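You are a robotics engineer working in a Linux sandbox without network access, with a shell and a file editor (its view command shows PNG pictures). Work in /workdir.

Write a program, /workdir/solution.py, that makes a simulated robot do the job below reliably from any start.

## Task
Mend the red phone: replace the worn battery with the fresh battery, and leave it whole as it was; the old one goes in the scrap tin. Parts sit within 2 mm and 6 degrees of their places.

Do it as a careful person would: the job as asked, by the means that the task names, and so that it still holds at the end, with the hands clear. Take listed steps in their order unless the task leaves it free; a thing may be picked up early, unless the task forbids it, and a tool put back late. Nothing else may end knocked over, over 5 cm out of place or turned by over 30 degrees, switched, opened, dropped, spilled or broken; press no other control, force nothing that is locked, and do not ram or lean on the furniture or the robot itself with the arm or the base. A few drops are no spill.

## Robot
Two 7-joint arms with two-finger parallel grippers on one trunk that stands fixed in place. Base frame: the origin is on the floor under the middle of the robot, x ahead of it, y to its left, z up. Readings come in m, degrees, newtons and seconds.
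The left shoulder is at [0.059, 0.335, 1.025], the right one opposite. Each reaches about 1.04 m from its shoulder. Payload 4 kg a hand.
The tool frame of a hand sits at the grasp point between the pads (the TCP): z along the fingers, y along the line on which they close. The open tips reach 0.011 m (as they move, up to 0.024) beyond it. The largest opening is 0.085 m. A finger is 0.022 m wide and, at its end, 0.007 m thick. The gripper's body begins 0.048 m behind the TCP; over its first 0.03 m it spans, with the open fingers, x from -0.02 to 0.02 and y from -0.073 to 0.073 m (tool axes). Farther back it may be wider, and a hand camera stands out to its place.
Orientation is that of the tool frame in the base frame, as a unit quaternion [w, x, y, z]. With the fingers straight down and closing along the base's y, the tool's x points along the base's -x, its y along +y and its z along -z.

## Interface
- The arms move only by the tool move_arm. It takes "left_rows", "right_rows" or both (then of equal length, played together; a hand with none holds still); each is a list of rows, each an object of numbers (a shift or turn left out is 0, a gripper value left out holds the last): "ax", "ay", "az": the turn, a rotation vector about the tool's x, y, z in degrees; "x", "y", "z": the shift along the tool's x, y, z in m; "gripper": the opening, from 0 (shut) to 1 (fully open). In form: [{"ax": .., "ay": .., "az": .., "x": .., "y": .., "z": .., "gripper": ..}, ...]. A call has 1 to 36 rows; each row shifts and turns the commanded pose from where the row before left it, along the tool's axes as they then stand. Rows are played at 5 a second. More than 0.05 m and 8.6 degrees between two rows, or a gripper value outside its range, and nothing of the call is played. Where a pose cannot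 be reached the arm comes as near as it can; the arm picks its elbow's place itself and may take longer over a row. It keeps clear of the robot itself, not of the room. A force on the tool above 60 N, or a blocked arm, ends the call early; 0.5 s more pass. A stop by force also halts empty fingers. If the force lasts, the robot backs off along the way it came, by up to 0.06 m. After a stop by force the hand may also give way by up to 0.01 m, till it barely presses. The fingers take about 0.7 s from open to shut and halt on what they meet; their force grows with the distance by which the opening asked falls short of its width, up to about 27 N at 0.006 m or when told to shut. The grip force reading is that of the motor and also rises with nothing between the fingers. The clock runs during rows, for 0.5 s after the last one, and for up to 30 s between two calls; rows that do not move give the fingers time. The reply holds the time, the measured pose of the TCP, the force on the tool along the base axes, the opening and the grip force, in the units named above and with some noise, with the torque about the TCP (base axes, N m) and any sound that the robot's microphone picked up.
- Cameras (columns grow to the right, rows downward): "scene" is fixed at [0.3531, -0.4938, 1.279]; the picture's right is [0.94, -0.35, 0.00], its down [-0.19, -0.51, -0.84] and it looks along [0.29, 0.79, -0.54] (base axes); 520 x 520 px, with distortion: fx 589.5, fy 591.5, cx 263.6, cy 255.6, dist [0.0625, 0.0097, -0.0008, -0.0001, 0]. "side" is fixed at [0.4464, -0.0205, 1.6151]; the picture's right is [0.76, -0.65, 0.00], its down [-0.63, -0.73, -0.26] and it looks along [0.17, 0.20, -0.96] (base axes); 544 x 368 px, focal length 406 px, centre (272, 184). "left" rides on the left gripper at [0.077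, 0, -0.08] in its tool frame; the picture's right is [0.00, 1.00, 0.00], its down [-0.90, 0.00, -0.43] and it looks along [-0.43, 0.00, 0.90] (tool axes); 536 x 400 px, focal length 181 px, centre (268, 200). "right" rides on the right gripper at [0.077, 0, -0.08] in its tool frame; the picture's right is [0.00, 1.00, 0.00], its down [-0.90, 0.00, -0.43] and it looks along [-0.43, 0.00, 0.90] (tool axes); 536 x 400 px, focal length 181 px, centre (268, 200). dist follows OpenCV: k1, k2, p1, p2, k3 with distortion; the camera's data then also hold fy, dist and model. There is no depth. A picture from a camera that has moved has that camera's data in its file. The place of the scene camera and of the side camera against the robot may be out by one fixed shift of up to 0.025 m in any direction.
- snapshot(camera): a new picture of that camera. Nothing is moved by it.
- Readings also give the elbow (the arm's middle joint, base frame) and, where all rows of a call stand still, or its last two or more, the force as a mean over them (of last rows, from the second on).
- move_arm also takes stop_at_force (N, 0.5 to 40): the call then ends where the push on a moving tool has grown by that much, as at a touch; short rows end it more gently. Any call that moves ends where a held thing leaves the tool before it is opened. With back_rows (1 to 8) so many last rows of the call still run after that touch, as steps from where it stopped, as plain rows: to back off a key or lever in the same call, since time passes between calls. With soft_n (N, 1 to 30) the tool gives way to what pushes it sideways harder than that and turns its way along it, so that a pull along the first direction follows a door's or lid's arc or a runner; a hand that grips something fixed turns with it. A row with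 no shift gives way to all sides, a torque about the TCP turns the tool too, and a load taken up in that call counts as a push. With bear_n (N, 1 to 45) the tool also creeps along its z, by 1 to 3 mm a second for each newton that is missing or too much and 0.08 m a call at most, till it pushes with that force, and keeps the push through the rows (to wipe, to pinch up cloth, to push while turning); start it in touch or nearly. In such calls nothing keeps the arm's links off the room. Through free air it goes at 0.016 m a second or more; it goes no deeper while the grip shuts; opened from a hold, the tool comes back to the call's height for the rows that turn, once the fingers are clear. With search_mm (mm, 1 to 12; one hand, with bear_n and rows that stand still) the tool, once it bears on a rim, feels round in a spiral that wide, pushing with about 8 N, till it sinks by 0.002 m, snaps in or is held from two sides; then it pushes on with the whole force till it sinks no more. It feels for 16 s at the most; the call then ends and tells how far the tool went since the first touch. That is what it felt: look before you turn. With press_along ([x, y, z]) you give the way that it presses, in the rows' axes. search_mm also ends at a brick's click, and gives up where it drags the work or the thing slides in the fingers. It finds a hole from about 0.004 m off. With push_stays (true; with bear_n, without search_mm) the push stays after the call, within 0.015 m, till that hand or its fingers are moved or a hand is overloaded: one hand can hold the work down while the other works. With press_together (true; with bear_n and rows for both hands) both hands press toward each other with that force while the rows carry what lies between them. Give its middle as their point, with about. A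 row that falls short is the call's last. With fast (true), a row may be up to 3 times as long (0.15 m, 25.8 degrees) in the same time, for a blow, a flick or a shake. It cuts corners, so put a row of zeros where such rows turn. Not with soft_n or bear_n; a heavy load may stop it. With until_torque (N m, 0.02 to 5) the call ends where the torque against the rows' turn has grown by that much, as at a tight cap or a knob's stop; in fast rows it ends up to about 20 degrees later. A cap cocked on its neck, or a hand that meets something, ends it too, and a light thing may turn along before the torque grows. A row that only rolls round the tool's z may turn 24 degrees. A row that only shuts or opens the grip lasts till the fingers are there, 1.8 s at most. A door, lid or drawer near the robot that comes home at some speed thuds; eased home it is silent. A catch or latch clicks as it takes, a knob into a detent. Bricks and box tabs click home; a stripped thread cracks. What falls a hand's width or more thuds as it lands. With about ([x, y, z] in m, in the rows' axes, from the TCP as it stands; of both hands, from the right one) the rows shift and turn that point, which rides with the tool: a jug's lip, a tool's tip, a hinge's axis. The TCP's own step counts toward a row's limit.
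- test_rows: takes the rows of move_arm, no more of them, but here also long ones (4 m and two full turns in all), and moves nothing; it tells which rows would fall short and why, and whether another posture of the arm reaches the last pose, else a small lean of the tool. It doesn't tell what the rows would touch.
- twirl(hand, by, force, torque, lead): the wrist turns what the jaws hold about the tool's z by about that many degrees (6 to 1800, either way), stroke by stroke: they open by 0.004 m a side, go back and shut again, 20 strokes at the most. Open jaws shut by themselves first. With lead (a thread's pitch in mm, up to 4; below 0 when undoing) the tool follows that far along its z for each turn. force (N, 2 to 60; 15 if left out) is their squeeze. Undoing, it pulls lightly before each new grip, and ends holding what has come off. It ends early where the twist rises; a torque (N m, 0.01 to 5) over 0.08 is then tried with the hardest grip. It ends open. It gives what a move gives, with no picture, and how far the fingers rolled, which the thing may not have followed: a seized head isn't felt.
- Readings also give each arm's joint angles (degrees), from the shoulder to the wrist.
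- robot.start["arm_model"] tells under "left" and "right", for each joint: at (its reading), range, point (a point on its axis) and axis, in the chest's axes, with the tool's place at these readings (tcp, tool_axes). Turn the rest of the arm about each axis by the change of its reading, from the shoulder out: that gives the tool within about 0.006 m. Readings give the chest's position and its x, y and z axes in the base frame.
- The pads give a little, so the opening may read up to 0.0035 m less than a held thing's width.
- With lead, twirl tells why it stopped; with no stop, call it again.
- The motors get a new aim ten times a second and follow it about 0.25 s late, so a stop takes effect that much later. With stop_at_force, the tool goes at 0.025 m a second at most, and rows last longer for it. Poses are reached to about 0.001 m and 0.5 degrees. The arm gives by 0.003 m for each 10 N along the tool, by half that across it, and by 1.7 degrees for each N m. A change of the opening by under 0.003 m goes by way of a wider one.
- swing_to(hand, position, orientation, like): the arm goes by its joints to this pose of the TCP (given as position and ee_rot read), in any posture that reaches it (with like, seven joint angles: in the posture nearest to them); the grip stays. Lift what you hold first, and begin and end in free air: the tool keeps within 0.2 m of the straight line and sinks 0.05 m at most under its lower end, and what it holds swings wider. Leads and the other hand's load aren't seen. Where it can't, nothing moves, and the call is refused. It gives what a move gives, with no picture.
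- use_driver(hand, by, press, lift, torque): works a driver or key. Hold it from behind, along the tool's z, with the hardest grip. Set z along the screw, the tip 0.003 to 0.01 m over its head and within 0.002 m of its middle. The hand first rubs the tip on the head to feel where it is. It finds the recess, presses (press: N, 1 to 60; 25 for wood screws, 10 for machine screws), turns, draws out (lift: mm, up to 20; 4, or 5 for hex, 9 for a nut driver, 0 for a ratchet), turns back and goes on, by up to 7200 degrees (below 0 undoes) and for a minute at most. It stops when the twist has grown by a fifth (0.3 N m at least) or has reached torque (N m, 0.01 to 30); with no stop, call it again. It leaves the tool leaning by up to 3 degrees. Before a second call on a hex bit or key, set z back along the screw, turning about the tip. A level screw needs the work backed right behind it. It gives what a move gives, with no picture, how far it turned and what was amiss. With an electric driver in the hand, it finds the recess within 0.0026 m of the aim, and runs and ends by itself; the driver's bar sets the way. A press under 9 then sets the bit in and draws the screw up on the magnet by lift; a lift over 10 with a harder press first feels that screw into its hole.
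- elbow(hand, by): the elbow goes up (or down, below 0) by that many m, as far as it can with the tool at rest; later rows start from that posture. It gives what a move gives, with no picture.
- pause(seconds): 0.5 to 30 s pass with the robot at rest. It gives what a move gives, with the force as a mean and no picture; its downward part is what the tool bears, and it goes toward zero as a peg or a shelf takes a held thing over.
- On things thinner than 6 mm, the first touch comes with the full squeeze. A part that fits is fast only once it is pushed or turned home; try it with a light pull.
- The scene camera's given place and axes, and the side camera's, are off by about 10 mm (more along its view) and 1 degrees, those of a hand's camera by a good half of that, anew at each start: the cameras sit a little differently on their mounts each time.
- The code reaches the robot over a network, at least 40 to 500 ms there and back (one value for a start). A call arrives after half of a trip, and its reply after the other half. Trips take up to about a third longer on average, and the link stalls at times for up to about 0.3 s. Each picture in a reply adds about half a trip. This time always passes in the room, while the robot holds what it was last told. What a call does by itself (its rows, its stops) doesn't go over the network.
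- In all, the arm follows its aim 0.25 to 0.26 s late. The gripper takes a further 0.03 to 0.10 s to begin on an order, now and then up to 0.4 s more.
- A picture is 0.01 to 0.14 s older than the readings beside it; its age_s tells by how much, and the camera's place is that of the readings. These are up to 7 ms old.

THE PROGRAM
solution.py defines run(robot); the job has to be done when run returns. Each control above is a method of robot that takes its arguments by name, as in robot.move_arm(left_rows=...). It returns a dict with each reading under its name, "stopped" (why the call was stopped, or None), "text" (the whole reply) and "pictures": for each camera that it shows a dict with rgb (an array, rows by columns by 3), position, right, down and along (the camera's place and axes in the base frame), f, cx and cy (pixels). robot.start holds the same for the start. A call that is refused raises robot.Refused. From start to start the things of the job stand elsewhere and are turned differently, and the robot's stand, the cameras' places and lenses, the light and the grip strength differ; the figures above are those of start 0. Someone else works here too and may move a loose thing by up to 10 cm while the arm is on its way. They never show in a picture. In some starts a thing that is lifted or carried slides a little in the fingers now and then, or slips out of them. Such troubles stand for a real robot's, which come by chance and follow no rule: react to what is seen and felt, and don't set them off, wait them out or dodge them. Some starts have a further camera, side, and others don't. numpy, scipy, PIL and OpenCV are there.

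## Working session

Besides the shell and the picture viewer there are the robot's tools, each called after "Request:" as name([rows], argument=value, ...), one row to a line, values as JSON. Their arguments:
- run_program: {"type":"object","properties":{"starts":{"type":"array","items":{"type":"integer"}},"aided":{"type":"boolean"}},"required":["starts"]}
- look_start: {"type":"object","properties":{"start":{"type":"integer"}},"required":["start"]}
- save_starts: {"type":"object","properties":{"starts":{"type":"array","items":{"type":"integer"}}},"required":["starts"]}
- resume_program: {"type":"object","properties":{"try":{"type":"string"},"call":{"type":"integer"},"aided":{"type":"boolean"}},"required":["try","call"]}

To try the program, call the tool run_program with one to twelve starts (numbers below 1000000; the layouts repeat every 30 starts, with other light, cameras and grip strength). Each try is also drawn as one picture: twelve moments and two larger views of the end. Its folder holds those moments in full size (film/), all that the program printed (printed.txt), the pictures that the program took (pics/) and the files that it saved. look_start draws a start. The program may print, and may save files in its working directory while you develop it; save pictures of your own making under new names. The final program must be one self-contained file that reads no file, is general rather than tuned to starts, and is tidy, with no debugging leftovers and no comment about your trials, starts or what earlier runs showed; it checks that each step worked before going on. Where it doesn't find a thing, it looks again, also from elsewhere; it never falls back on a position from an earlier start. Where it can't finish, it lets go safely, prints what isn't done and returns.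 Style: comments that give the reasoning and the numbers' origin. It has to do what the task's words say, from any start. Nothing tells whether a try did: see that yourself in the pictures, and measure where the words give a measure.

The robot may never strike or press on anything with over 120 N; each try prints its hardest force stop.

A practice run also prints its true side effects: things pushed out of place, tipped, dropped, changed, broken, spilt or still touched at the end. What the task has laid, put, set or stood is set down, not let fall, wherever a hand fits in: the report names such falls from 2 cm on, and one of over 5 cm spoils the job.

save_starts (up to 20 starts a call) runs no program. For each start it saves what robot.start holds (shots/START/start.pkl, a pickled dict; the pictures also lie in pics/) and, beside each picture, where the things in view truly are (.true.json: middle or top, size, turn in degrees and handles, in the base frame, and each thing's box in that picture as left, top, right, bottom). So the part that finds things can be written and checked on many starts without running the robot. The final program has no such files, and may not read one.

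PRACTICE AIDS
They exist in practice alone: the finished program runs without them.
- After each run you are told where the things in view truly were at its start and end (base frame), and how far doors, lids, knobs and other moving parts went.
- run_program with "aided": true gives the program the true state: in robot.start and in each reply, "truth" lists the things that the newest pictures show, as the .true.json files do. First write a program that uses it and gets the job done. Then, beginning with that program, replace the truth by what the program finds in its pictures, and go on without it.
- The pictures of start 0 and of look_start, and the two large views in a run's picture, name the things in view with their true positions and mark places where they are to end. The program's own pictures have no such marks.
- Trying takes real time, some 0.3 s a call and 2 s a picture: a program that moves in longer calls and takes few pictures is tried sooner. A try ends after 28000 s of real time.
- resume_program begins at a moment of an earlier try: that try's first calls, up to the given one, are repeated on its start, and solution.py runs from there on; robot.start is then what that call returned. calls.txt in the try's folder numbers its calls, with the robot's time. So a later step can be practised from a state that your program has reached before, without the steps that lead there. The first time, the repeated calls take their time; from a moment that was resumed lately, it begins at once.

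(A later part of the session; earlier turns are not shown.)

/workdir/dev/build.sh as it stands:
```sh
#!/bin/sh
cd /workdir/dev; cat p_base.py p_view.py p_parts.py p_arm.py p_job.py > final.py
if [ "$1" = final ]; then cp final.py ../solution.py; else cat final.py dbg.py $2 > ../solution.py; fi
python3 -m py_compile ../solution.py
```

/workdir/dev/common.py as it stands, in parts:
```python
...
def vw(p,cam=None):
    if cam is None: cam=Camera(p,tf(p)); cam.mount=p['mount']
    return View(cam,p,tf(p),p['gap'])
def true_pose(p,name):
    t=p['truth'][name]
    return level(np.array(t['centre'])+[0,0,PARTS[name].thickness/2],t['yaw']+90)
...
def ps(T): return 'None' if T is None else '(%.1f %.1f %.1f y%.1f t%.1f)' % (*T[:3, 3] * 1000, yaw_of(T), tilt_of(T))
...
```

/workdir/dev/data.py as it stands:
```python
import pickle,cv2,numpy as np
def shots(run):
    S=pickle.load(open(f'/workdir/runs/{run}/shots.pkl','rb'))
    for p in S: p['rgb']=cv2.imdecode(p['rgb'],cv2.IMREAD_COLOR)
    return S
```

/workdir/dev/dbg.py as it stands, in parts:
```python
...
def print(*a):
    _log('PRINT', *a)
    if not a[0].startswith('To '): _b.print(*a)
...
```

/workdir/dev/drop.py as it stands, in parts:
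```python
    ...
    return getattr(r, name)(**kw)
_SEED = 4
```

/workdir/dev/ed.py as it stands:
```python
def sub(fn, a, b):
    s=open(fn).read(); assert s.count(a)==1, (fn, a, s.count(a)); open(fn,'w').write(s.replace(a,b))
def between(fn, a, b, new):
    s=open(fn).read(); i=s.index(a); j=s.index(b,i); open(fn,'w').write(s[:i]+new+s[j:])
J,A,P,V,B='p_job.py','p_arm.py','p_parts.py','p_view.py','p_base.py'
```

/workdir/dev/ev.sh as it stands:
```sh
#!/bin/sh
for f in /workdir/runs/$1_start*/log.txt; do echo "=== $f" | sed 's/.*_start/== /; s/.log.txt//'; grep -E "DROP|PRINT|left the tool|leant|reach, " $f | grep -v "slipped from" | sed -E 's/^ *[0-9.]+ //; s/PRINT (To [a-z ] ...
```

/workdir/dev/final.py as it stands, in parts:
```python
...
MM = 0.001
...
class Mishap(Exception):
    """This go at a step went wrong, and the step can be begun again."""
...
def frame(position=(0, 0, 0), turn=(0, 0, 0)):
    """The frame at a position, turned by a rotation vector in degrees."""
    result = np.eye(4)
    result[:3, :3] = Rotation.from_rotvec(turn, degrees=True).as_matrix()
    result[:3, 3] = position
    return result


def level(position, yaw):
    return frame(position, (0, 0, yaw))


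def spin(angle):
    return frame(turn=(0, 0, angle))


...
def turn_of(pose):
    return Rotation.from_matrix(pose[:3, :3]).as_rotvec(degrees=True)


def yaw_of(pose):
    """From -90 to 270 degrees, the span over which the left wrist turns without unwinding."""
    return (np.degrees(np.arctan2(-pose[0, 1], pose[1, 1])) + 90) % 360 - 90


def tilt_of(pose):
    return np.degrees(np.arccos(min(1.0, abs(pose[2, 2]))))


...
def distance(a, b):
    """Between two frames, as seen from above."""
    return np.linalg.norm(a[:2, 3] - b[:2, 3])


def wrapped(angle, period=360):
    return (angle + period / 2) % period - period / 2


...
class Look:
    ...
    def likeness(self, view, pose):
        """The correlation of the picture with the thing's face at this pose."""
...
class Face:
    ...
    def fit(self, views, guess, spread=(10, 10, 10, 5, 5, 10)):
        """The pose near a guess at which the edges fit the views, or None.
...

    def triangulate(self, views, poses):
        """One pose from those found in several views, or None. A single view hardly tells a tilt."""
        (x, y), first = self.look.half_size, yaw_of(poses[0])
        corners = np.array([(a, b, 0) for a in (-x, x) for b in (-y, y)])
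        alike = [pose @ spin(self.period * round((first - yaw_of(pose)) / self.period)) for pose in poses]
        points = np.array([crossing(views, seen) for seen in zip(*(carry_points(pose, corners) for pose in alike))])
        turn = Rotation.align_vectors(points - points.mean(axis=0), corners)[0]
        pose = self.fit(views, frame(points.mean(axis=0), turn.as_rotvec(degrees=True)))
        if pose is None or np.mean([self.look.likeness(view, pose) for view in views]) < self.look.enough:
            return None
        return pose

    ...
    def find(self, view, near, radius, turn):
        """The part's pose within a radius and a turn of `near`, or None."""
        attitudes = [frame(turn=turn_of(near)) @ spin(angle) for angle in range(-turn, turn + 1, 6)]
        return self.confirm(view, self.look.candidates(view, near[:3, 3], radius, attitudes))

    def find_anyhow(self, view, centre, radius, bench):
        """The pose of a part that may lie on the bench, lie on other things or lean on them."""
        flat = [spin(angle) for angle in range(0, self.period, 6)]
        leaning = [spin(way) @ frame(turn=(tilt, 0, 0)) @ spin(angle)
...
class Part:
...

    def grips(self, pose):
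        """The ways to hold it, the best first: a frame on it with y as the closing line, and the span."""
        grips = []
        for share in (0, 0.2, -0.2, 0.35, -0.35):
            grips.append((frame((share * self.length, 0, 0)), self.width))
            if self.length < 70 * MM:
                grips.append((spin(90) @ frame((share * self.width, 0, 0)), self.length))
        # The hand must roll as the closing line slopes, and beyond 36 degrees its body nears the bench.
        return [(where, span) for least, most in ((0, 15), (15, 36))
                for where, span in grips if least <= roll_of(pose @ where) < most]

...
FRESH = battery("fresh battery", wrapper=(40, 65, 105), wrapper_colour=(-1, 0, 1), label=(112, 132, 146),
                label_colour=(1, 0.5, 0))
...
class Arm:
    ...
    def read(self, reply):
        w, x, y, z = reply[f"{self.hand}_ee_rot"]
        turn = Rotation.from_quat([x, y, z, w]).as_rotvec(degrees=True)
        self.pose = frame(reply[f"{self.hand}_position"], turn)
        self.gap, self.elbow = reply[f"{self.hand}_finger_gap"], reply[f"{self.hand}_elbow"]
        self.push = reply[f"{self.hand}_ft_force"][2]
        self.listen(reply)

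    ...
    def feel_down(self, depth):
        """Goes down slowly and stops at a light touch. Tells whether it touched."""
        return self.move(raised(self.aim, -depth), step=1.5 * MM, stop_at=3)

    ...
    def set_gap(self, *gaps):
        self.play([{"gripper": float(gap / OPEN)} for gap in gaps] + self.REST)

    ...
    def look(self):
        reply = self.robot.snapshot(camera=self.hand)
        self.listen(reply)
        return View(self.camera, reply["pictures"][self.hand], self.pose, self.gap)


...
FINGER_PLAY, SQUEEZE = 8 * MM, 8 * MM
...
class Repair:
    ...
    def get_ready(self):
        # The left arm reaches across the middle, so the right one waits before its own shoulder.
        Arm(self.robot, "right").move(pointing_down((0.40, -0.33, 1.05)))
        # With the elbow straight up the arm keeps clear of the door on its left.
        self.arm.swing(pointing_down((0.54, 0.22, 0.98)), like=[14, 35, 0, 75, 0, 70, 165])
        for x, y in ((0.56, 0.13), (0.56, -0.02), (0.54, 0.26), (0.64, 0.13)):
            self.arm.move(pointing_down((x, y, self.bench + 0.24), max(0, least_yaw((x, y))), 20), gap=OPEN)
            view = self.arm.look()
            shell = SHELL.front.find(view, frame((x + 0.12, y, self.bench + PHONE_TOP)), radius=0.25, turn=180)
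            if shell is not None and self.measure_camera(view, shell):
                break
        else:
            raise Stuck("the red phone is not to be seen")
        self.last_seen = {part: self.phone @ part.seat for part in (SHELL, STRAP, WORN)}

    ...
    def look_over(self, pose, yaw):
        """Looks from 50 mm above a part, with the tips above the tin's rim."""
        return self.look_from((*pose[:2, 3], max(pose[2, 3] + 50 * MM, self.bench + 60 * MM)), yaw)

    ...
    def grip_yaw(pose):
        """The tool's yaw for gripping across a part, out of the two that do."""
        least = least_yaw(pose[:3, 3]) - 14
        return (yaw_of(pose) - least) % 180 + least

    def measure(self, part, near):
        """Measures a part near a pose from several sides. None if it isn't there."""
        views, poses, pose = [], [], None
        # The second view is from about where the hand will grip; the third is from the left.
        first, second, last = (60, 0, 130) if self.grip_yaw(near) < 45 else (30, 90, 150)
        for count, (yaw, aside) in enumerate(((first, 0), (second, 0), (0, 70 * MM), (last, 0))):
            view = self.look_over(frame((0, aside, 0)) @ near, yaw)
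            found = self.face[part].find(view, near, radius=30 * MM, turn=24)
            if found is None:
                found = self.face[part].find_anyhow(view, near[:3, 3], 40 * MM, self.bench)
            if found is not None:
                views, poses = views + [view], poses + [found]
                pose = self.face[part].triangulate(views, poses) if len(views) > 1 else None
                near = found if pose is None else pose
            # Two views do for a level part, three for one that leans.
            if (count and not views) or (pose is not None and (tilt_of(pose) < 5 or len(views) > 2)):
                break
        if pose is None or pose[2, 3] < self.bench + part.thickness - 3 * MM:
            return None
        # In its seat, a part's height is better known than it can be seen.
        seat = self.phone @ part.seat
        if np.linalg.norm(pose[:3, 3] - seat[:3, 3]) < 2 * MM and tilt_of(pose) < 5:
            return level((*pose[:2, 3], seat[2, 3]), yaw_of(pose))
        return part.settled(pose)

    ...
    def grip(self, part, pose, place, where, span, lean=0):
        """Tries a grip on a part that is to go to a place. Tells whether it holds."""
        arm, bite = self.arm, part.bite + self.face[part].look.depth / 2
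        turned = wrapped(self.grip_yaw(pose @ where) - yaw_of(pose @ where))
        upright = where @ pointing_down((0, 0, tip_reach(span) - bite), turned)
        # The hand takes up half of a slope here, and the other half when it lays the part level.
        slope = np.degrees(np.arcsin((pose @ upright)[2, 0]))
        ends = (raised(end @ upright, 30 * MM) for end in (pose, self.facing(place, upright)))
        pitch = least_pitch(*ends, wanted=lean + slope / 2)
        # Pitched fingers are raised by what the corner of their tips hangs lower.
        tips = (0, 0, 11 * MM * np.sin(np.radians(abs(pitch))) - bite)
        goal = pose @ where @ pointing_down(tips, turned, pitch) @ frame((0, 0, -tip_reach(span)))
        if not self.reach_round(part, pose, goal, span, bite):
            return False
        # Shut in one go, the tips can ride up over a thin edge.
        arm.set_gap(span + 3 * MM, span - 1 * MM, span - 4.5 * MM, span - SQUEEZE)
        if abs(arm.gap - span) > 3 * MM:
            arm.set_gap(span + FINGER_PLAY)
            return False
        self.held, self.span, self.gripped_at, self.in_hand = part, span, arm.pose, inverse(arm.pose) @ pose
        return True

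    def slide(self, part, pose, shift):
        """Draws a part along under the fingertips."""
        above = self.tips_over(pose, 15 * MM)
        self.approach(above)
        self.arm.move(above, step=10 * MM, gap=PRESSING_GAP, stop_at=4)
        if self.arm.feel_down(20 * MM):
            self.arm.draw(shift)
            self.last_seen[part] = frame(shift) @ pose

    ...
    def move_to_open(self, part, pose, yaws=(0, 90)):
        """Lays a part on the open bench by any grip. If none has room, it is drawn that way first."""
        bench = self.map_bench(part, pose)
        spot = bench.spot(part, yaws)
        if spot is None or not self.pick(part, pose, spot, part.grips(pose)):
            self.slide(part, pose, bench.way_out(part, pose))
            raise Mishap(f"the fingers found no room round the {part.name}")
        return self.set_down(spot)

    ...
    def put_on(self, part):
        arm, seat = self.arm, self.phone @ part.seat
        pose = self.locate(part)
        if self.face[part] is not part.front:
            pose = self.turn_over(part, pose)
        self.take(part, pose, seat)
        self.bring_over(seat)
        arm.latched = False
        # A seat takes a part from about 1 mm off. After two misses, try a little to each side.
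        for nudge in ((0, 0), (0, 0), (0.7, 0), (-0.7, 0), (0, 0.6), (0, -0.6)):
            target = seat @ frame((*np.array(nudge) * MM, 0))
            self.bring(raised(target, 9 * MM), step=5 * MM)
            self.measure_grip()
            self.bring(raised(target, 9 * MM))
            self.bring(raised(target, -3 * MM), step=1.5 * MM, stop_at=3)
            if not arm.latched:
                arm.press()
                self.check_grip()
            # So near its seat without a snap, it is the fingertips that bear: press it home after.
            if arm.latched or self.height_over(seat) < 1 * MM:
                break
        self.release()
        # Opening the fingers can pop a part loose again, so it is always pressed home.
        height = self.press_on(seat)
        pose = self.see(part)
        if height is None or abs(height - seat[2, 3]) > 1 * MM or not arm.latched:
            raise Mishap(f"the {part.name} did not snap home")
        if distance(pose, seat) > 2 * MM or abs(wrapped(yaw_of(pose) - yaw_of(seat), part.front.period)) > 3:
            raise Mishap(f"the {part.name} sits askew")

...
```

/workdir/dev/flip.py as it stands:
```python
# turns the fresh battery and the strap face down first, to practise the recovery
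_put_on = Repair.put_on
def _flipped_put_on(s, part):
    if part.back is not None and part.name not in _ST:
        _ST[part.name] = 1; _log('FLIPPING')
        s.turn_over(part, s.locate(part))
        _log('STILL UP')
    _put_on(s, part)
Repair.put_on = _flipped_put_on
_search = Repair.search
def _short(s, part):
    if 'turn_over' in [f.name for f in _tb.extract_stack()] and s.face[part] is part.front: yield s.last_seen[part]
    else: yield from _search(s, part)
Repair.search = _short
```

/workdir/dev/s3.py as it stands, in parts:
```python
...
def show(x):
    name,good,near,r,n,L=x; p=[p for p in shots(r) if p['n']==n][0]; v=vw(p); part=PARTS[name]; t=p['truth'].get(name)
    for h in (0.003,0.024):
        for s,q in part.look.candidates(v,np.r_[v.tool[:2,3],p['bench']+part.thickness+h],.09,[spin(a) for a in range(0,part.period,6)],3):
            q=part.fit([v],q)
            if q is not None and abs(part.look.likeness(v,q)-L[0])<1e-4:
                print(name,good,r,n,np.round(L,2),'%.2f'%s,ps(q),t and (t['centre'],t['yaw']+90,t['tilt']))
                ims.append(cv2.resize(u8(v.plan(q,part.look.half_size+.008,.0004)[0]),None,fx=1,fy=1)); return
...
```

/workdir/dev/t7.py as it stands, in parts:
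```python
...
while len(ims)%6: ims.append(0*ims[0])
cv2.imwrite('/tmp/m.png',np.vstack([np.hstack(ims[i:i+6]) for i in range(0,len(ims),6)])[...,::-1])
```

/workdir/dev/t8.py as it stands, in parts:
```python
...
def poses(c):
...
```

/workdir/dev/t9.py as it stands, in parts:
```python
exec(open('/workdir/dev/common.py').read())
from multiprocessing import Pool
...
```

```bash
cd /workdir/runs; awk '/#1[4-9][0-9] |#2[0-9][0-9] /' 030_start9/log.txt | cut -c1-190 | head -40; grep -n "#6[4-9] " 030_start0/log.txt | cut -c1-220
```

```text
 333.3 #140 set_gap 85.4 at (587.0 27.8 792.7 y210.3 t75.7) tips 779.2 F [-0.2, -0.3, -0.4]
 355.6 #146 measure from (592.3 30.3 743.8 y210.3 t0.0) -> Nonetrue(591 29 744.2 y210 t180)
 371.1 #150 measure BACK from (592.3 30.3 743.8 y210.3 t0.0) -> (591.7 29.5 743.0 y210.6 t0.0)true(591 29 744.2 y210 t180)
 371.1 #150 PRINT To put in the fresh battery: the fresh battery still lies face down.
 371.1 #150 == put_on fresh battery () elbow max 0.3723
 379.4 #154 measure BACK from (591.7 29.5 743.0 y210.6 t0.0) -> (591.6 29.5 743.3 y210.7 t0.0)true(591 29 744.2 y210 t180)
 387.5 #158 locate_tin (672.4 313.3 743.5 y26.0 t0.0) {'top': [0.673, 0.312, 0.744], 'yaw': -64.0}
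 387.5 #158 spot (592.1 30.0 744.0 y-0.0 t0.0)
 407.5 #166 reach_round True span 45 goal (591.6 29.5 761.0 y30.7 t0.0) deeper 0.1 F -0.5
 410.2 #167 set_gap 45.1 at (592.6 29.4 761.9 y30.9 t0.2) tips 739.9 F [-1.2, 0.2, 2.9]
 415.2 #169 measure_grip (591.5 29.1 784.1 y30.7 t0.0) true(591 29 744.2 y210 t180) hand [ 0.8  0.7 18.6]
 417.4 #170 measure_grip (592.9 30.8 783.8 y-0.2 t0.3) true(591 29 744.2 y210 t180) hand [ 0.8  0.7 18.6]
 422.8 #172       move_arm ['stopped in row 8 '] [0.594, 0.0295, 0.762] [-0.1, 0.0, 0.5] 0.0451
 422.8 #172 height_over -0.6 at (593.1 30.2 743.4 y-0.2 t0.1) F 0.5
 424.7 #173 set_gap 53.2 at (593.9 29.5 762.0 y-0.0 t0.4) tips 741.4 F [-0.2, 0.4, 0.2]
 429.2 #176 see (593.8 29.3 743.4 y-0.1 t2.4)true(593 30 744.2 y180 t180)
 437.4 #180 measure BACK from (593.1 30.2 743.4 y-0.2 t0.0) -> (593.5 29.8 743.7 y-0.3 t3.2)true(593 30 744.2 y180 t180)
 448.0 #184 reach_round True span 45 goal (563.0 30.0 764.1 y-0.3 t29.0) deeper 0.2 F -0.5
 450.7 #185 set_gap 45.2 at (563.7 29.9 764.4 y-0.1 t29.2) tips 739.9 F [0.5, -0.4, 2.2]
 471.1 #191       move_arm ['stopped in row 5 '] [0.5877, 0.0254, 0.7921] [-0.2, 0.4, 0.5] 0.0452
 473.4 #192 set_gap 85.3 at (587.7 25.7 791.9 y210.0 t76.2) tips 778.6 F [-0.7, 0.8, -0.4]
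 500.1 #202 measure from (593.5 29.8 743.7 y210.3 t0.0) -> Nonetrue(591 28 744.2 y30 t0)
 511.5 #206 measure BACK from (593.5 29.8 743.7 y210.3 t0.0) -> Nonetrue(591 28 744.2 y30 t0)
 537.6 #216 measure BACK from (662.8 42.0 785.7 y80.6 t0.4) -> Nonetrue(591 28 744.2 y30 t0)
 562.7 #226 measure BACK from (653.2 30.0 780.2 y81.3 t1.8) -> Nonetrue(591 28 744.2 y30 t0)
 589.4 #236 measure BACK from (670.5 44.1 785.7 y80.8 t1.1) -> Nonetrue(591 28 744.2 y30 t0)
 663.4 #256 measure BACK from (656.3 46.5 785.5 y80.9 t0.1) -> Nonetrue(591 28 744.2 y30 t0)
 686.7 #262 PRINT Stopped: the fresh battery is not to be seen. Not done: put in the fresh battery; put on the strap; put on the back shell.
 697.0 #264 end; elbow max 0.3723 cpu 113
27: 138.0 #64 measure_grip (670.7 49.5 784.1 y-0.4 t0.0) true(671 50 784.8 y0 t0) hand [ 0.6 -0.2 16.4]
28: 144.6 #67 measure_grip (677.8 120.1 784.6 y90.5 t0.0) true(678 120 785.8 y90 t0) hand [ 0.5 -0.2 16.4]
29: 148.4 #68       move_arm ['stopped in row 10 (left hand): the held thing left the tool; the commanded pose is now the'] [0.6771, 0.1206, 0.7677] [-0.1, -0.1, -0.1] 0.0451
30: 148.4 #68 PRINT To take off the strap: the strap slipped from the fingers.
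31: 150.3 #69 set_gap 61.3 at (677.1 120.6 767.8 y89.8 t0.5) tips 748.7 F [-0.2, -0.1, -0.1]
```

```bash
cd /workdir/dev; python3 - <<'EOF'
exec(open('/workdir/dev/common.py').read())
S=[p for p in shots('030_start9') if 193<=p['n']<=202]
near=level((0.5935,0.0298,0.7437),210.3); views=[];poses=[]
for p in S:
    v=vw(p); tp=true_pose(p,'fresh battery')
    a=FRESH.front.find(v,near,30*MM,24); b=None if a is not None else FRESH.front.find_anyhow(v,near[:3,3],40*MM,p['bench'])
    f=FRESH.front.fit([v],tp)
    print(p['n'],'find',ps(a),a is not None and round(FRESH.front.look.likeness(v,a),2),'any',ps(b),'true',ps(tp),'lik %.2f'%FRESH.front.look.likeness(v,tp), ps(f), f is not None and round(FRESH.front.look.likeness(v,f),2))
    found=a if a is not None else b
    if found is not None:
        views.append(v);poses.append(found)
        pose=FRESH.front.triangulate(views,poses) if len(views)>1 else None
        print('   tri',ps(pose)); near=found if pose is None else pose
cv2.imwrite('/tmp/m.png',np.hstack([cv2.resize(p['rgb'][120:300,170:370],None,fx=1.6,fy=1.6,interpolation=cv2.INTER_CUBIC) for p in S])[...,::-1])
EOF
```

```text
196 find (587.0 25.1 743.7 y210.2 t0.9) 0.69 any None true (591.0 28.0 744.2 y30.0 t0.0) lik 0.91 (591.9 28.0 743.6 y30.2 t0.9) 0.96
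   tri None
198 find None False any (591.8 27.8 743.8 y30.0 t1.0) true (591.0 28.0 744.2 y30.0 t0.0) lik 0.94 (591.8 27.8 743.8 y30.0 t1.0) 0.96
   tri None
200 find (592.2 27.4 743.1 y30.0 t0.6) 0.91 any None true (591.0 28.0 744.2 y30.0 t0.0) lik 0.89 (592.2 27.4 743.1 y30.1 t0.6) 0.91
   tri None
202 find (591.3 28.0 742.7 y29.9 t0.7) 0.94 any None true (591.0 28.0 744.2 y30.0 t0.0) lik 0.85 (591.3 28.0 742.7 y29.9 t0.8) 0.94
   tri None
```

View /tmp/m.png

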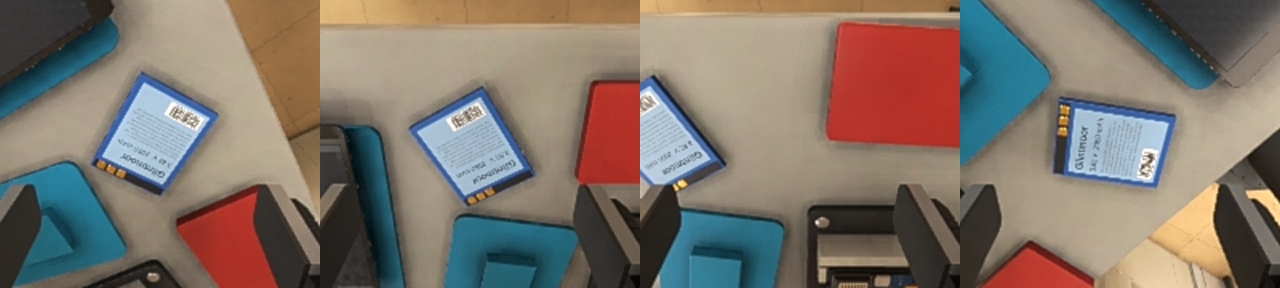

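```bash
cd /workdir/dev; python3 - <<'EOF'
from ed import *
sub(J, '''        if abs(arm.gap - span) > 3 * MM:
            arm.set_gap(span + FINGER_PLAY)
            return False
''', '''        if abs(arm.gap - span) > 3 * MM:
            raise Mishap(f"the fingers missed the {part.name}")
''')
sub(P, "def grips(self, pose):", "def grips(self, pose, face):")
sub(P, "            if self.length < 70 * MM:\n", "            # The shell is too long to span, and the strap's plate too thin when it lies low.\n            if self.length < 70 * MM and not face.look.depth:\n")
sub(J, "part.grips(pose))", "part.grips(pose, self.face[part]))")
sub(V, '''        """The part's pose within a radius and a turn of `near`, or None."""
        attitudes = [frame(turn=turn_of(near)) @ spin(angle) for angle in range(-turn, turn + 1, 6)]
''', '''        """The part's pose within a radius and a turn of `near`, or None.

        A face turned half round still matches fairly well, so both ways are tried.
        """
        attitudes = [frame(turn=turn_of(near)) @ spin(way + angle)
                     for way in range(0, self.period, 180) for angle in range(-turn, turn + 1, 6)]
''')
sub(J, "radius=0.25, turn=180)", "radius=0.25, turn=90)")
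sub(V, '''    def triangulate(self, views, poses):''', '''    def agree(self, a, b, shift, turn):
        """Whether two poses differ by less than a shift and a turn, as seen from above."""
        return distance(a, b) < shift and abs(wrapped(yaw_of(a) - yaw_of(b), self.period)) < turn

    def triangulate(self, views, poses):''')
between(J, "        views, poses, pose = [], [], None\n", "        if pose is None or pose[2, 3] < self.bench + part.thickness - 3", '''        face, finds, agreeing, pose = self.face[part], [], [], None
        # The second view is from about where the hand will grip; the third is from the left.
        first, second, last = (60, 0, 130) if self.grip_yaw(near) < 45 else (30, 90, 150)
        for count, (yaw, aside) in enumerate(((first, 0), (second, 0), (0, 70 * MM), (last, 0))):
            view = self.look_over(frame((0, aside, 0)) @ near, yaw)
            found = face.find(view, near, radius=30 * MM, turn=24)
            if found is None:
                found = face.find_anyhow(view, near[:3, 3], 40 * MM, self.bench)
            if found is not None:
                # A false match in one view must not spoil what the others show.
                finds.append((view, found))
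                agreeing = [find for find in finds if face.agree(find[1], found, 25 * MM, 45)]
                pose = face.triangulate(*zip(*agreeing)) if len(agreeing) > 1 else None
                near = found if pose is None else pose
            # Two views do for a level part, three for one that leans.
            if (count and not finds) or (pose is not None and (tilt_of(pose) < 5 or len(agreeing) > 2)):
                break
''')
sub(J, '''        if distance(pose, seat) > 2 * MM or abs(wrapped(yaw_of(pose) - yaw_of(seat), part.front.period)) > 3:
''', '''        if not part.front.agree(pose, seat, 2 * MM, 3):
''')
EOF
./build.sh dev flip.py; ./ev.sh 030 | grep -E "^==|out of reach" | sed -E 's/ +move_arm .*\]( \[0[^]]*\]) \[.*/\1/' | cut -c1-60 | tr '\n' ' '; grep -h "out of reach" ../runs/030*/log.txt | sed -E 's/.*(#[0-9]+).*\] (\[0[^]]*\]) \[.*/\1 \2/' | tr '\n' ' '
```

```text
== 0 #127       move_arm ['left hand out of reach, approached as  #147       move_arm ['left hand out of reach, approached as  #151       move_arm ['left hand out of reach, approached as  #155       move_arm ['left hand out of reach, approached as  #177       move_arm ['left hand out of reach, approached as  #195       move_arm ['left hand out of reach, approached as  #203       move_arm ['left hand out of reach, approached as  #281       move_arm ['left hand out of reach, approached as  == 16 == 2 #246       elbow ['left hand out of reach, approached as far #356       elbow ['left hand out of reach, approached as far #399       elbow ['left hand out of reach, approached as far #464       elbow ['left hand out of reach, approached as far #531       elbow ['left hand out of reach, approached as far == 27 #103       elbow ['left hand out of reach, approached as far #133       move_arm ['left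 hand out of reach, approached as  #153       move_arm ['left hand out of reach, approached as  #157       move_arm ['left hand out of reach, approached as  #161       move_arm ['left hand out of reach, approached as  #166       elbow ['left hand out of reach, approached as far #188       move_arm ['left hand out of reach, approached as  #212       move_arm ['left hand out of reach, approached as  == 9 #95       elbow ['left hand out of reach, approached as far  #127 [0.711, -0.0512, 0.7996] #147 [0.6919, -0.038, 0.8094] #151 [0.71, -0.0502, 0.7996] #155 [0.7111, -0.0518, 0.7996] #177 [0.7125, -0.0549, 0.7986] #195 [0.6884, -0.0406, 0.8108] #203 [0.7139, -0.0571, 0.7991] #281 [0.6678, -0.0759, 0.8292] #246 [0.5762, 0.2174, 0.7996] #356 [0.553, 0.2635, 0.8005] #399 [0.5467, 0.2623, 0.7997] #464 [0.5459, 0.2616, 0.7993] #531 [0.5502, 0.2645, 0.8001] #103 [0.656, 0.3137, 0.7997] #133 [0.7609, 0.0568, 0.8004] #153 [0.7515, 0.0586, 0.8042] #157 [0.7605, 0.0572, 0.7988] #161 [0.7652, 0.0613, 0.799] #166 [0.585, 0.2841, 0.8825] #188 [0.7535, 0.0524, 0.7997] #212 [0.7481, 0.0545, 0.8026] #95 [0.6727, 0.3134, 0.7995] 
```

Request:
run_program(starts=[0,9,2,5,13], aided=true)

```text
start 0: the program ran to its end; ended at 1635 s after 689 calls; force stops 0; side effects: none; picture: runs/031_start0/film.png
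truly, at the start (base frame, m): red phone body middle [0.678, 0.05, 0.765], turned -90.0 degrees; fresh battery middle [0.614, -0.041, 0.754], turned -96.0 degrees; red back shell middle [0.678, 0.05, 0.768], turned -90.0 degrees; tin top [0.594, 0.21, 0.744], turned -79.0 degrees; scrap tin middle [0.594, 0.21, 0.755], turned -79.0 degrees; door lever middle [0.339, 0.522, 1.021], turned to -0.0 degrees (shut 0.0, open 40.0); new screen middle [0.585, -0.164, 0.753], turned -90.0 degrees; battery mat middle [0.614, -0.041, 0.746], turned -96.0 degrees; blue phone middle [0.585, -0.256, 0.756], turned -90.0 degrees; press parts mat middle [0.662, -0.21, 0.746], turned -90.0 degrees; pressure plate middle [0.739, -0.164, 0.756], turned -90.0 degrees; red phone leaflet middle [0.866, 0.135, 0.885], turned -92.0 degrees; yellow rubber pad middle [0.739, -0.256, 0.754], turned -90.0 degrees
truly, at the end (base frame, m): red phone body middle [0.678, 0.05, 0.765], turned -90.0 degrees; fresh battery middle [0.671, 0.05, 0.766], turned -90.0 degrees; battery strap middle [0.673, 0.117, 0.743], turned 41.0 degrees; red back shell middle [0.528, 0.064, 0.744], turned 0.0 degrees; worn battery middle [0.594, 0.207, 0.746], turned -90.0 degrees; tin top [0.594, 0.21, 0.744], turned -79.0 degrees; scrap tin middle [0.594, 0.21, 0.755], turned -79.0 degrees; battery mat middle [0.614, -0.041, 0.746], turned -96.0 degrees; red phone leaflet middle [0.866, 0.135, 0.885], turned -92.0 degrees; new screen middle [0.585, -0.164, 0.753], turned -90.0 degrees; blue phone middle [0.585, -0.256, 0.756], turned -90.0 degrees; pressure plate middle [0.739, -0.164, 0.756], turned -90.0 degrees; press parts mat middle [0.662, -0.21, 0.746], turned -90.0 degrees; yellow rubber pad middle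 [0.739, -0.256, 0.754], turned -90.0 degrees
truly, parts that move: door lever turns from 0 (shut) to 40 (open) degrees: -0 at the start, -0 to -0 on the way, -0 at the end
Stopped: 10 goes failed. Not done: put on the strap; put on the back shell.

start 9: the program ran to its end; ended at 1021 s after 421 calls; force stops 0; side effects: none; picture: runs/031_start9/film.png
truly, at the start (base frame, m): red phone body middle [0.728, 0.15, 0.765], turned -90.0 degrees; fresh battery middle [0.691, 0.048, 0.754], turned -99.0 degrees; red back shell middle [0.728, 0.15, 0.768], turned -90.0 degrees; tin top [0.673, 0.312, 0.744], turned -64.0 degrees; door lever middle [0.389, 0.622, 1.021], turned to -0.0 degrees (shut 0.0, open 40.0); new screen middle [0.635, -0.064, 0.753], turned -90.0 degrees; scrap tin middle [0.673, 0.312, 0.755], turned -64.0 degrees; blue phone middle [0.635, -0.156, 0.756], turned -90.0 degrees
truly, at the end (base frame, m): red phone body middle [0.728, 0.15, 0.765], turned -90.0 degrees; fresh battery middle [0.721, 0.15, 0.766], turned -90.0 degrees; red back shell middle [0.728, 0.15, 0.768], turned -90.0 degrees; worn battery middle [0.672, 0.313, 0.746], turned -87.0 degrees; tin top [0.673, 0.312, 0.744], turned -64.0 degrees; scrap tin middle [0.673, 0.312, 0.755], turned -64.0 degrees; battery mat middle [0.691, 0.048, 0.746], turned -99.0 degrees; red phone leaflet middle [0.909, 0.219, 0.885], turned -89.0 degrees; new screen middle [0.635, -0.064, 0.753], turned -90.0 degrees; pressure plate middle [0.789, -0.064, 0.756], turned -90.0 degrees; press parts mat middle [0.712, -0.11, 0.746], turned -90.0 degrees; blue phone middle [0.635, -0.156, 0.756], turned -90.0 degrees; yellow rubber pad middle [0.789, -0.156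, 0.754], turned -90.0 degrees
truly, parts that move: door lever turns from 0 (shut) to 40 (open) degrees: -0 at the start, -0 to -0 on the way, -0 at the end
The phone is mended.

start 2: the program ran to its end; ended at 891 s after 447 calls; force stops 0; side effects: none; picture: runs/031_start2/film.png
truly, at the start (base frame, m): red phone body middle [0.678, 0.1, 0.765], turned -90.0 degrees; fresh battery middle [0.636, -0.009, 0.754], turned -83.0 degrees; red back shell middle [0.678, 0.1, 0.768], turned -90.0 degrees; tin top [0.682, 0.232, 0.744], turned -102.0 degrees; door lever middle [0.339, 0.572, 1.021], turned to -0.0 degrees (shut 0.0, open 40.0); new screen middle [0.585, -0.114, 0.753], turned -90.0 degrees; blue phone middle [0.585, -0.206, 0.756], turned -90.0 degrees; scrap tin middle [0.682, 0.232, 0.755], turned -102.0 degrees; press parts mat middle [0.662, -0.16, 0.746], turned -90.0 degrees; battery mat middle [0.636, -0.009, 0.746], turned -83.0 degrees; red phone leaflet middle [0.866, 0.255, 0.885], turned -92.0 degrees; pressure plate middle [0.739, -0.114, 0.756], turned -90.0 degrees; yellow rubber pad middle [0.739, -0.206, 0.754], turned -90.0 degrees
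truly, at the end (base frame, m): red phone body middle [0.678, 0.1, 0.765], turned -90.0 degrees; fresh battery middle [0.671, 0.1, 0.766], turned -90.0 degrees; red back shell middle [0.678, 0.1, 0.768], turned -90.0 degrees; worn battery middle [0.68, 0.231, 0.746], turned -90.0 degrees; tin top [0.682, 0.232, 0.744], turned -102.0 degrees; scrap tin middle [0.682, 0.232, 0.755], turned -102.0 degrees; battery mat middle [0.637, -0.009, 0.746], turned -84.0 degrees; new screen middle [0.585, -0.114, 0.753], turned -90.0 degrees; red phone leaflet middle [0.866, 0.255, 0.885], turned -92.0 degrees; blue phone middle [0.585, -0.206, 0.756], turned -90.0 degrees; pressure plate middle [0.739, -0.114, 0.756], turned -90.0 degrees; press parts mat middle [0.662, -0.16, 0.746], turned -90.0 degrees; yellow rubber pad middle [0.739, -0.206, 0.754], turned -90.0 degrees
truly, parts that move: door lever turns from 0 (shut) to 40 (open) degrees: -0 at the start, -0 to -0 on the way, -0 at the end
The phone is mended.

start 5: the program ran to its end; ended at 1276 s after 601 calls; force stops 0; side effects: none; picture: runs/031_start5/film.png
truly, at the start (base frame, m): red phone body middle [0.678, 0.15, 0.765], turned -90.0 degrees; fresh battery middle [0.627, 0.053, 0.754], turned -94.0 degrees; red back shell middle [0.678, 0.15, 0.768], turned -90.0 degrees; tin top [0.661, 0.31, 0.744], turned -100.0 degrees; blue phone middle [0.585, -0.156, 0.756], turned -90.0 degrees; new screen middle [0.585, -0.064, 0.753], turned -90.0 degrees; press parts mat middle [0.662, -0.11, 0.746], turned -90.0 degrees; battery mat middle [0.627, 0.053, 0.746], turned -94.0 degrees; yellow rubber pad middle [0.739, -0.156, 0.754], turned -90.0 degrees; pressure plate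 middle [0.739, -0.064, 0.756], turned -90.0 degrees; door lever middle [0.339, 0.622, 1.021], turned to -0.0 degrees (shut 0.0, open 40.0); scrap tin middle [0.661, 0.31, 0.755], turned -100.0 degrees; screen press leaflet middle [0.882, -0.295, 0.885], turned -90.0 degrees
truly, at the end (base frame, m): red phone body middle [0.678, 0.15, 0.765], turned -90.0 degrees; fresh battery middle [0.671, 0.15, 0.766], turned -90.0 degrees; red back shell middle [0.678, 0.15, 0.768], turned -90.0 degrees; worn battery middle [0.664, 0.314, 0.746], turned -88.0 degrees; tin top [0.665, 0.315, 0.744], turned -101.0 degrees; scrap tin middle [0.665, 0.315, 0.755], turned -101.0 degrees; battery mat middle [0.627, 0.053, 0.746], turned -94.0 degrees; red phone leaflet middle [0.861, 0.246, 0.885], turned -93.0 degrees; new screen middle [0.585, -0.064, 0.753], turned -90.0 degrees; pressure plate middle [0.739, -0.064, 0.756], turned -90.0 degrees; press parts mat middle [0.662, -0.11, 0.746], turned -90.0 degrees; blue phone middle [0.585, -0.156, 0.756], turned -90.0 degrees; washer mat middle [0.673, -0.473, 0.746], turned -90.0 degrees; yellow rubber pad middle [0.739, -0.156, 0.754], turned -90.0 degrees
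truly, parts that move: door lever turns from 0 (shut) to 40 (open) degrees: -0 at the start, -0 to -0 on the way, -0 at the end
The phone is mended.

start 13: the program ran to its end; ended at 837 s after 408 calls; force stops 0; side effects: none; picture: runs/031_start13/film.png
truly, at the start (base frame, m): red phone body middle [0.678, 0.1, 0.765], turned -90.0 degrees; fresh battery middle [0.66, 0.003, 0.754], turned -82.0 degrees; red back shell middle [0.678, 0.1, 0.768], turned -90.0 degrees; tin top [0.633, 0.271, 0.744], turned -100.0 degrees; blue phone middle [0.585, -0.206, 0.756], turned -90.0 degrees; new screen middle [0.585, -0.114, 0.753], turned -90.0 degrees; press parts mat middle [0.662, -0.16, 0.746], turned -90.0 degrees; door lever middle [0.339, 0.572, 1.021], turned to -0.0 degrees (shut 0.0, open 40.0); yellow rubber pad middle [0.739, -0.206, 0.754], turned -90.0 degrees; pressure plate middle [0.739, -0.114, 0.756], turned -90.0 degrees; battery mat middle [0.66, 0.003, 0.746], turned -82.0 degrees; scrap tin middle [0.633, 0.271, 0.755], turned -100.0 degrees; screen press leaflet middle [0.882, -0.345, 0.885], turned -90.0 degrees; red phone leaflet middle [0.857, 0.252, 0.885], turned -88.0 degrees
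truly, at the end (base frame, m): red phone body middle [0.678, 0.1, 0.765], turned -90.0 degrees; fresh battery middle [0.671, 0.1, 0.766], turned -90.0 degrees; red back shell middle [0.678, 0.1, 0.768], turned -90.0 degrees; worn battery middle [0.631, 0.271, 0.746], turned -90.0 degrees; tin top [0.633, 0.271, 0.744], turned -100.0 degrees; scrap tin middle [0.633, 0.271, 0.755], turned -100.0 degrees; battery mat middle [0.66, 0.003, 0.746], turned -82.0 degrees; red phone leaflet middle [0.857, 0.252, 0.885], turned -88.0 degrees; new screen middle [0.585, -0.114, 0.753], turned -90.0 degrees; blue phone middle [0.585, -0.206, 0.756], turned -90.0 degrees; pressure plate middle [0.739, -0.114, 0.756], turned -90.0 degrees; press parts mat middle [0.662, -0.16, 0.746], turned -90.0 degrees; yellow rubber pad middle [0.739, -0.206, 0.754], turned -90.0 degrees
truly, parts that move: door lever turns from 0 (shut) to 40 (open) degrees: -0 at the start, -0 to -0 on the way, -0 at the end
The phone is mended.
```

```bash
cd /workdir/dev; ./ev.sh 031 | grep -v "out of reach"; grep -h "end; elbow" ../runs/031*/log.txt
```

```text
== 0
#90 NATURAL row 7 at 0.6006, 0.198, 0.8014
#210 the fresh battery still lies face down.
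#221 the fresh battery has moved.
#346 the strap still lies face down.
#382 the fingers found no room round the strap.
#420 the fingers found no room round the strap.
#458 the fingers found no room round the strap.
#496 the fingers found no room round the strap.
#534 the fingers found no room round the strap.
#572 the fingers found no room round the strap.
#610 the fingers found no room round the strap.
#648 the fingers found no room round the strap.
#684 the fingers found no room round the strap.
#686 Stopped: 10 goes failed. Not done: put on the strap; put on the back shell.
== 13
#151 the fresh battery still lies face down.
#274 the strap still lies face down.
#406 The phone is mended.
== 2
#120 NATURAL row 6 at 0.5444, -0.02, 0.8022
#135 NATURAL row 7 at 0.6592, 0.0896, 0.8052
#243 the strap still lies face down.
#249 elbow [0.3506, 0.3721, 1.3258] -> [0.3482, 0.358, 1.3342] (547.8 260.7 799.7 y-0.2 t0.3)
#283 the fingers found no room round the strap.
#301 NATURAL row 5 at 0.5472, 0.2044, 0.8019
#308 elbow [0.3486, 0.4013, 1.3209] -> [0.3393, 0.3472, 1.3377] (539.2 270.7 799.3 y0.1 t0.2)
#445 The phone is mended.
== 5
#97 elbow [0.3982, 0.3682, 1.2725] -> [0.3982, 0.3308, 1.2803] (659.7 309.1 799.3 y2.7 t0.2)
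#154 the fresh battery still lies face down.
#178 elbow [0.3474, 0.3808, 1.326] -> [0.3326, 0.3123, 1.3423] (540.0 264.0 799.8 y0.0 t0.2)
#192 NATURAL row 12 at 0.5354, 0.2592, 0.8316
#207 elbow [0.3055, 0.4467, 1.3481] -> [0.3045, 0.43, 1.3535] (495.9 375.7 799.0 y0.3 t0.1)
#208 the fresh battery still lies face down.
#210 elbow [0.3127, 0.3733, 1.3568] -> [0.3123, 0.32, 1.3634] (494.1 308.8 799.5 y29.7 t0.1)
#333 the strap still lies face down.
#339 elbow [0.2284, 0.3651, 1.4094] -> [0.2206, 0.3252, 1.4149] (517.7 269.7 880.2 y-0.2 t20.0)
#360 the fingers found no room round the strap.
#388 the fingers found no room round the strap.
#417 the fingers found no room round the strap.
#449 the fingers found no room round the strap.
#457 elbow [0.2316, 0.3752, 1.4063] -> [0.2233, 0.3402, 1.4113] (517.4 269.4 879.9 y0.0 t20.0)
#497 elbow [0.4002, 0.3903, 1.2675] -> [0.3923, 0.326, 1.2818] (651.5 290.9 799.3 y0.2 t0.4)
#599 The phone is mended.
== 9
#151 the fresh battery still lies face down.
#225 elbow [0.2654, 0.3828, 1.3867] -> [0.2579, 0.3625, 1.3966] (567.5 271.3 881.5 y-0.1 t19.8)
#273 the strap still lies face down.
#281 elbow [0.2618, 0.3728, 1.3931] -> [0.2542, 0.3446, 1.3975] (567.8 270.9 881.8 y-0.1 t19.9)
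#331 elbow [0.2615, 0.3776, 1.3889] -> [0.2587, 0.3482, 1.3944] (568.2 270.3 880.9 y0.0 t20.0)
#419 The phone is mended.
1634.2 #689 end; elbow max 0.3573 cpu 112
 837.3 #408 end; elbow max 0.3618 cpu 71
 890.6 #447 end; elbow max 0.4013 cpu 66
1275.6 #601 end; elbow max 0.4801 cpu 105
1020.5 #421 end; elbow max 0.3828 cpu 72
```

```bash
cd /workdir/runs; awk '/#3[4-9][0-9] |#4[0-2][0-9] /' 031_start0/log.txt | cut -c1-170 | head -44; echo; grep -E "draw|measure B" 031_start5/log.txt | cut -c1-150 | tail -14
```

```text
 811.7 #342 measure from (678.0 120.2 745.2 y-49.1 t0.0) -> Nonetrue(675 118 745.8 y131 t180)
 826.0 #346 measure BACK from (678.0 120.2 745.2 y-49.1 t0.0) -> (675.1 118.2 744.6 y-49.0 t0.0)true(675 118 745.8 y131 t180)
 826.0 #346 PRINT To put on the strap: the strap still lies face down.
 826.0 #346 == put_on strap () elbow max 0.3573
 834.5 #350 measure BACK from (675.1 118.2 744.6 y-49.0 t0.0) -> (675.3 118.5 744.4 y-49.2 t2.9)true(675 118 745.8 y131 t180)
 843.6 #354 locate_tin (593.6 208.7 743.5 y10.0 t0.0) {'top': [0.594, 0.21, 0.744], 'yaw': -79.0}
 843.6 #354 spot (678.2 119.9 745.0 y89.9 t0.0)
 858.0 #358       move_arm ['stopped in row 6 '] [0.6748, 0.1191, 0.7633] [-0.9, 0.3, 1.4] 0.0612
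 858.0 #358 reach_round False span 53 goal (675.4 118.9 757.9 y130.8 t2.1) deeper -5.4 F 1.4
 868.5 #363       move_arm ['stopped in row 7 '] [0.6736, 0.1209, 0.7636] [-0.5, 0.2, 1.1] 0.0612
 868.5 #363 reach_round False span 53 goal (673.1 121.7 757.8 y130.8 t2.1) deeper -5.8 F 1.1
 878.7 #368       move_arm ['stopped in row 6 '] [0.6779, 0.1164, 0.7636] [-1.0, 0.3, 1.4] 0.0612
 878.7 #368 reach_round False span 53 goal (677.8 116.2 758.1 y130.8 t2.1) deeper -5.5 F 1.4
 889.1 #373       move_arm ['stopped in row 7 '] [0.6717, 0.1242, 0.7631] [0.8, 0.3, 0.9] 0.0612
 889.1 #373 reach_round False span 53 goal (671.3 123.7 757.7 y130.8 t2.1) deeper -5.5 F 0.9
 899.5 #378       move_arm ['stopped in row 7 '] [0.68, 0.1152, 0.7637] [-0.7, 0.4, 1.1] 0.0612
 899.5 #378 reach_round False span 53 goal (679.5 114.2 758.2 y130.8 t2.1) deeper -5.5 F 1.1
 911.2 #382 PRINT To put on the strap: the fingers found no room round the strap.
 913.0 #383 set_gap 27.6 at (675.2 118.3 764.5 y131.1 t0.0) tips 740.6 F [0.4, 1.1, 2.3]
 915.3 #384 == put_on strap () elbow max 0.3573
 924.2 #388 measure BACK from (675.3 118.5 744.4 y-49.2 t2.9) -> (674.9 117.8 745.0 y-49.1 t2.8)true(675 117 745.8 y131 t180)
 933.2 #392 locate_tin (593.6 208.7 743.5 y10.0 t0.0) {'top': [0.594, 0.21, 0.744], 'yaw': -79.0}
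 933.2 #392 spot (678.2 119.9 745.0 y89.9 t0.0)
 947.4 #396       move_arm ['stopped in row 7 '] [0.6744, 0.119, 0.7633] [0.0, 0.1, 1.2] 0.0613
 947.4 #396 reach_round False span 53 goal (675.1 118.2 758.6 y130.9 t2.0) deeper -4.7 F 1.2
 957.7 #401       move_arm ['stopped in row 6 '] [0.673, 0.1213, 0.7636] [-2.0, 0.0, 0.5] 0.0613
 957.7 #401 reach_round False span 53 goal (672.7 120.9 758.5 y130.9 t2.0) deeper -5.1 F 0.5
 967.9 #406       move_arm ['stopped in row 6 '] [0.6785, 0.1164, 0.7634] [-0.6, 0.4, 0.8] 0.0613
 967.9 #406 reach_round False span 53 goal (677.4 115.5 758.8 y130.9 t2.0) deeper -4.7 F 0.8
 978.4 #411       move_arm ['stopped in row 7 '] [0.6701, 0.1246, 0.7631] [-0.7, 0.3, 0.7] 0.0613
 978.4 #411 reach_round False span 53 goal (670.9 122.9 758.4 y130.9 t2.0) deeper -4.8 F 0.7
 988.8 #416       move_arm ['stopped in row 7 '] [0.6796, 0.1135, 0.7637] [-1.1, 1.2, 0.7] 0.0613
 988.8 #416 reach_round False span 53 goal (679.2 113.4 758.9 y130.9 t2.0) deeper -4.8 F 0.7
1000.4 #420 PRINT To put on the strap: the fingers found no room round the strap.
1002.3 #421 set_gap 28.0 at (675.0 117.6 765.0 y130.8 t0.2) tips 741.1 F [-0.6, -0.6, 0.4]
1004.5 #422 == put_on strap () elbow max 0.3573
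1013.5 #426 measure BACK from (674.9 117.8 745.0 y-49.1 t2.8) -> (674.7 117.8 745.0 y-48.9 t3.3)

 310.5 #154 measure BACK from (539.7 265.0 743.4 y231.7 t0.0) -> (542.6 267.5 742.8 y231.8 t0.0)true(542 267 744.2 y232 t180)
 317.2 #158 measure BACK from (542.6 267.5 742.8 y231.8 t0.0) -> (542.4 267.6 742.7 y231.6 t0.0)true(542 267 744.2 y232 t180)
 366.7 #183 measure BACK from (539.9 263.5 745.9 y0.0 t0.0) -> (539.9 263.9 743.2 y0.0 t0.0)true(540 264 744.2 y180 t180)
 443.5 #208 measure BACK from (539.9 263.9 743.2 y231.6 t0.0) -> (494.9 308.6 745.7 y125.5 t4.0)true(495 310 744.2 y125 t180)
 451.0 #213 measure BACK from (494.9 308.6 745.7 y125.5 t4.0) -> (494.8 309.9 742.6 y125.0 t0.0)true(495 310 744.2 y125 t180)
 499.3 #235 measure BACK from (539.8 264.0 742.5 y0.1 t0.0) -> (539.6 263.7 742.8 y0.0 t0.0)
 722.8 #333 measure BACK from (637.7 222.9 744.8 y-41.0 t0.0) -> (638.0 224.8 745.4 y-40.6 t3.3)true(638 225 745.8 y139 t180)
 729.7 #337 measure BACK from (638.0 224.8 745.4 y-40.6 t3.3) -> (638.1 225.3 744.0 y-40.7 t3.4)true(638 225 745.8 y139 t180)
 791.5 #366 measure BACK from (638.1 225.3 744.0 y-40.7 t3.4) -> (638.2 225.2 745.1 y-40.7 t3.3)
 852.5 #394 measure BACK from (638.2 225.2 745.1 y-40.7 t3.3) -> (638.6 225.5 744.2 y-40.6 t0.0)
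 903.7 #417 draw [-25.   0.   0.] to (613.7 225.6 765.0 y139.4 t0.1)
 915.5 #423 measure BACK from (613.6 225.5 744.2 y-40.6 t0.0) -> (617.9 224.4 744.0 y-40.7 t0.0)true(617 224 745.8 y139 t180)
 983.4 #455 measure BACK from (617.9 224.4 744.0 y-40.7 t0.0) -> (617.5 224.7 744.1 y-40.7 t0.0)
1067.0 #498 measure BACK from (650.2 221.4 744.1 y89.7 t0.0) -> (651.5 221.0 745.4 y89.7 t4.2)true(651 221 745.8 y90 t180)
```

```bash
cd /workdir/dev; python3 - <<'EOF'
from ed import *
sub(J, "        if self.arm.feel_down(20 * MM):\n", "        if self.arm.feel_down(20 * MM + part.thickness):\n")
EOF
./build.sh dev flip.py
```

```text
(no output)
```

Request:
run_program(starts=[0,5], aided=true)

```text
start 0: the simulator could not run this start; take another

start 5: the program ran to its end; ended at 882 s after 438 calls; force stops 0; side effects: none; picture: runs/032_start5/film.png
truly, at the start (base frame, m): red phone body middle [0.678, 0.15, 0.765], turned -90.0 degrees; fresh battery middle [0.627, 0.053, 0.754], turned -94.0 degrees; red back shell middle [0.678, 0.15, 0.768], turned -90.0 degrees; tin top [0.661, 0.31, 0.744], turned -100.0 degrees; blue phone middle [0.585, -0.156, 0.756], turned -90.0 degrees; new screen middle [0.585, -0.064, 0.753], turned -90.0 degrees; press parts mat middle [0.662, -0.11, 0.746], turned -90.0 degrees; battery mat middle [0.627, 0.053, 0.746], turned -94.0 degrees; yellow rubber pad middle [0.739, -0.156, 0.754], turned -90.0 degrees; pressure plate middle [0.739, -0.064, 0.756], turned -90.0 degrees; door lever middle [0.339, 0.622, 1.021], turned to -0.0 degrees (shut 0.0, open 40.0); scrap tin middle [0.661, 0.31, 0.755], turned -100.0 degrees; screen press leaflet middle [0.882, -0.295, 0.885], turned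 -90.0 degrees
truly, at the end (base frame, m): red phone body middle [0.678, 0.15, 0.765], turned -90.0 degrees; fresh battery middle [0.671, 0.15, 0.766], turned -90.0 degrees; red back shell middle [0.678, 0.15, 0.768], turned -90.0 degrees; worn battery middle [0.661, 0.316, 0.746], turned -87.0 degrees; tin top [0.663, 0.317, 0.744], turned -100.0 degrees; scrap tin middle [0.663, 0.317, 0.755], turned -100.0 degrees; battery mat middle [0.627, 0.053, 0.746], turned -94.0 degrees; red phone leaflet middle [0.861, 0.246, 0.885], turned -93.0 degrees; new screen middle [0.585, -0.064, 0.753], turned -90.0 degrees; pressure plate middle [0.739, -0.064, 0.756], turned -90.0 degrees; press parts mat middle [0.662, -0.11, 0.746], turned -90.0 degrees; blue phone middle [0.585, -0.156, 0.756], turned -90.0 degrees; washer mat middle [0.673, -0.473, 0.746], turned -90.0 degrees; yellow rubber pad middle [0.739, -0.156, 0.754], turned -90.0 degrees
truly, parts that move: door lever turns from 0 (shut) to 40 (open) degrees: -0 at the start, -0 to -0 on the way, -0 at the end
The phone is mended.
```

```bash
cd /workdir/dev; ./ev.sh 032 | grep -v "out of reach"| grep -v " elbow "; grep -h "end; elbow" ../runs/032*/log.txt; sed -i 's/^_SEED = 4/_SEED = 5/' drop.py; ./build.sh dev drop.py
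```

```text
== 0
#151 the fresh battery still lies face down.
#272 the strap still lies face down.
#297 NATURAL row 7 at 0.6797, 0.1142, 0.7656
#297 the fingers missed the strap.
#336 the fingers found no room round the strap.
#381 NATURAL row 8 at 0.65, 0.1211, 0.8167
== 5
#117 NATURAL row 5 at 0.6289, 0.0527, 0.8024
#197 the strap still lies face down.
#226 the fingers found no room round the strap.
#258 the fingers found no room round the strap.
#298 the fingers found no room round the strap.
#333 the fingers found no room round the strap.
#436 The phone is mended.
 881.6 #438 end; elbow max 0.4801 cpu 54
```

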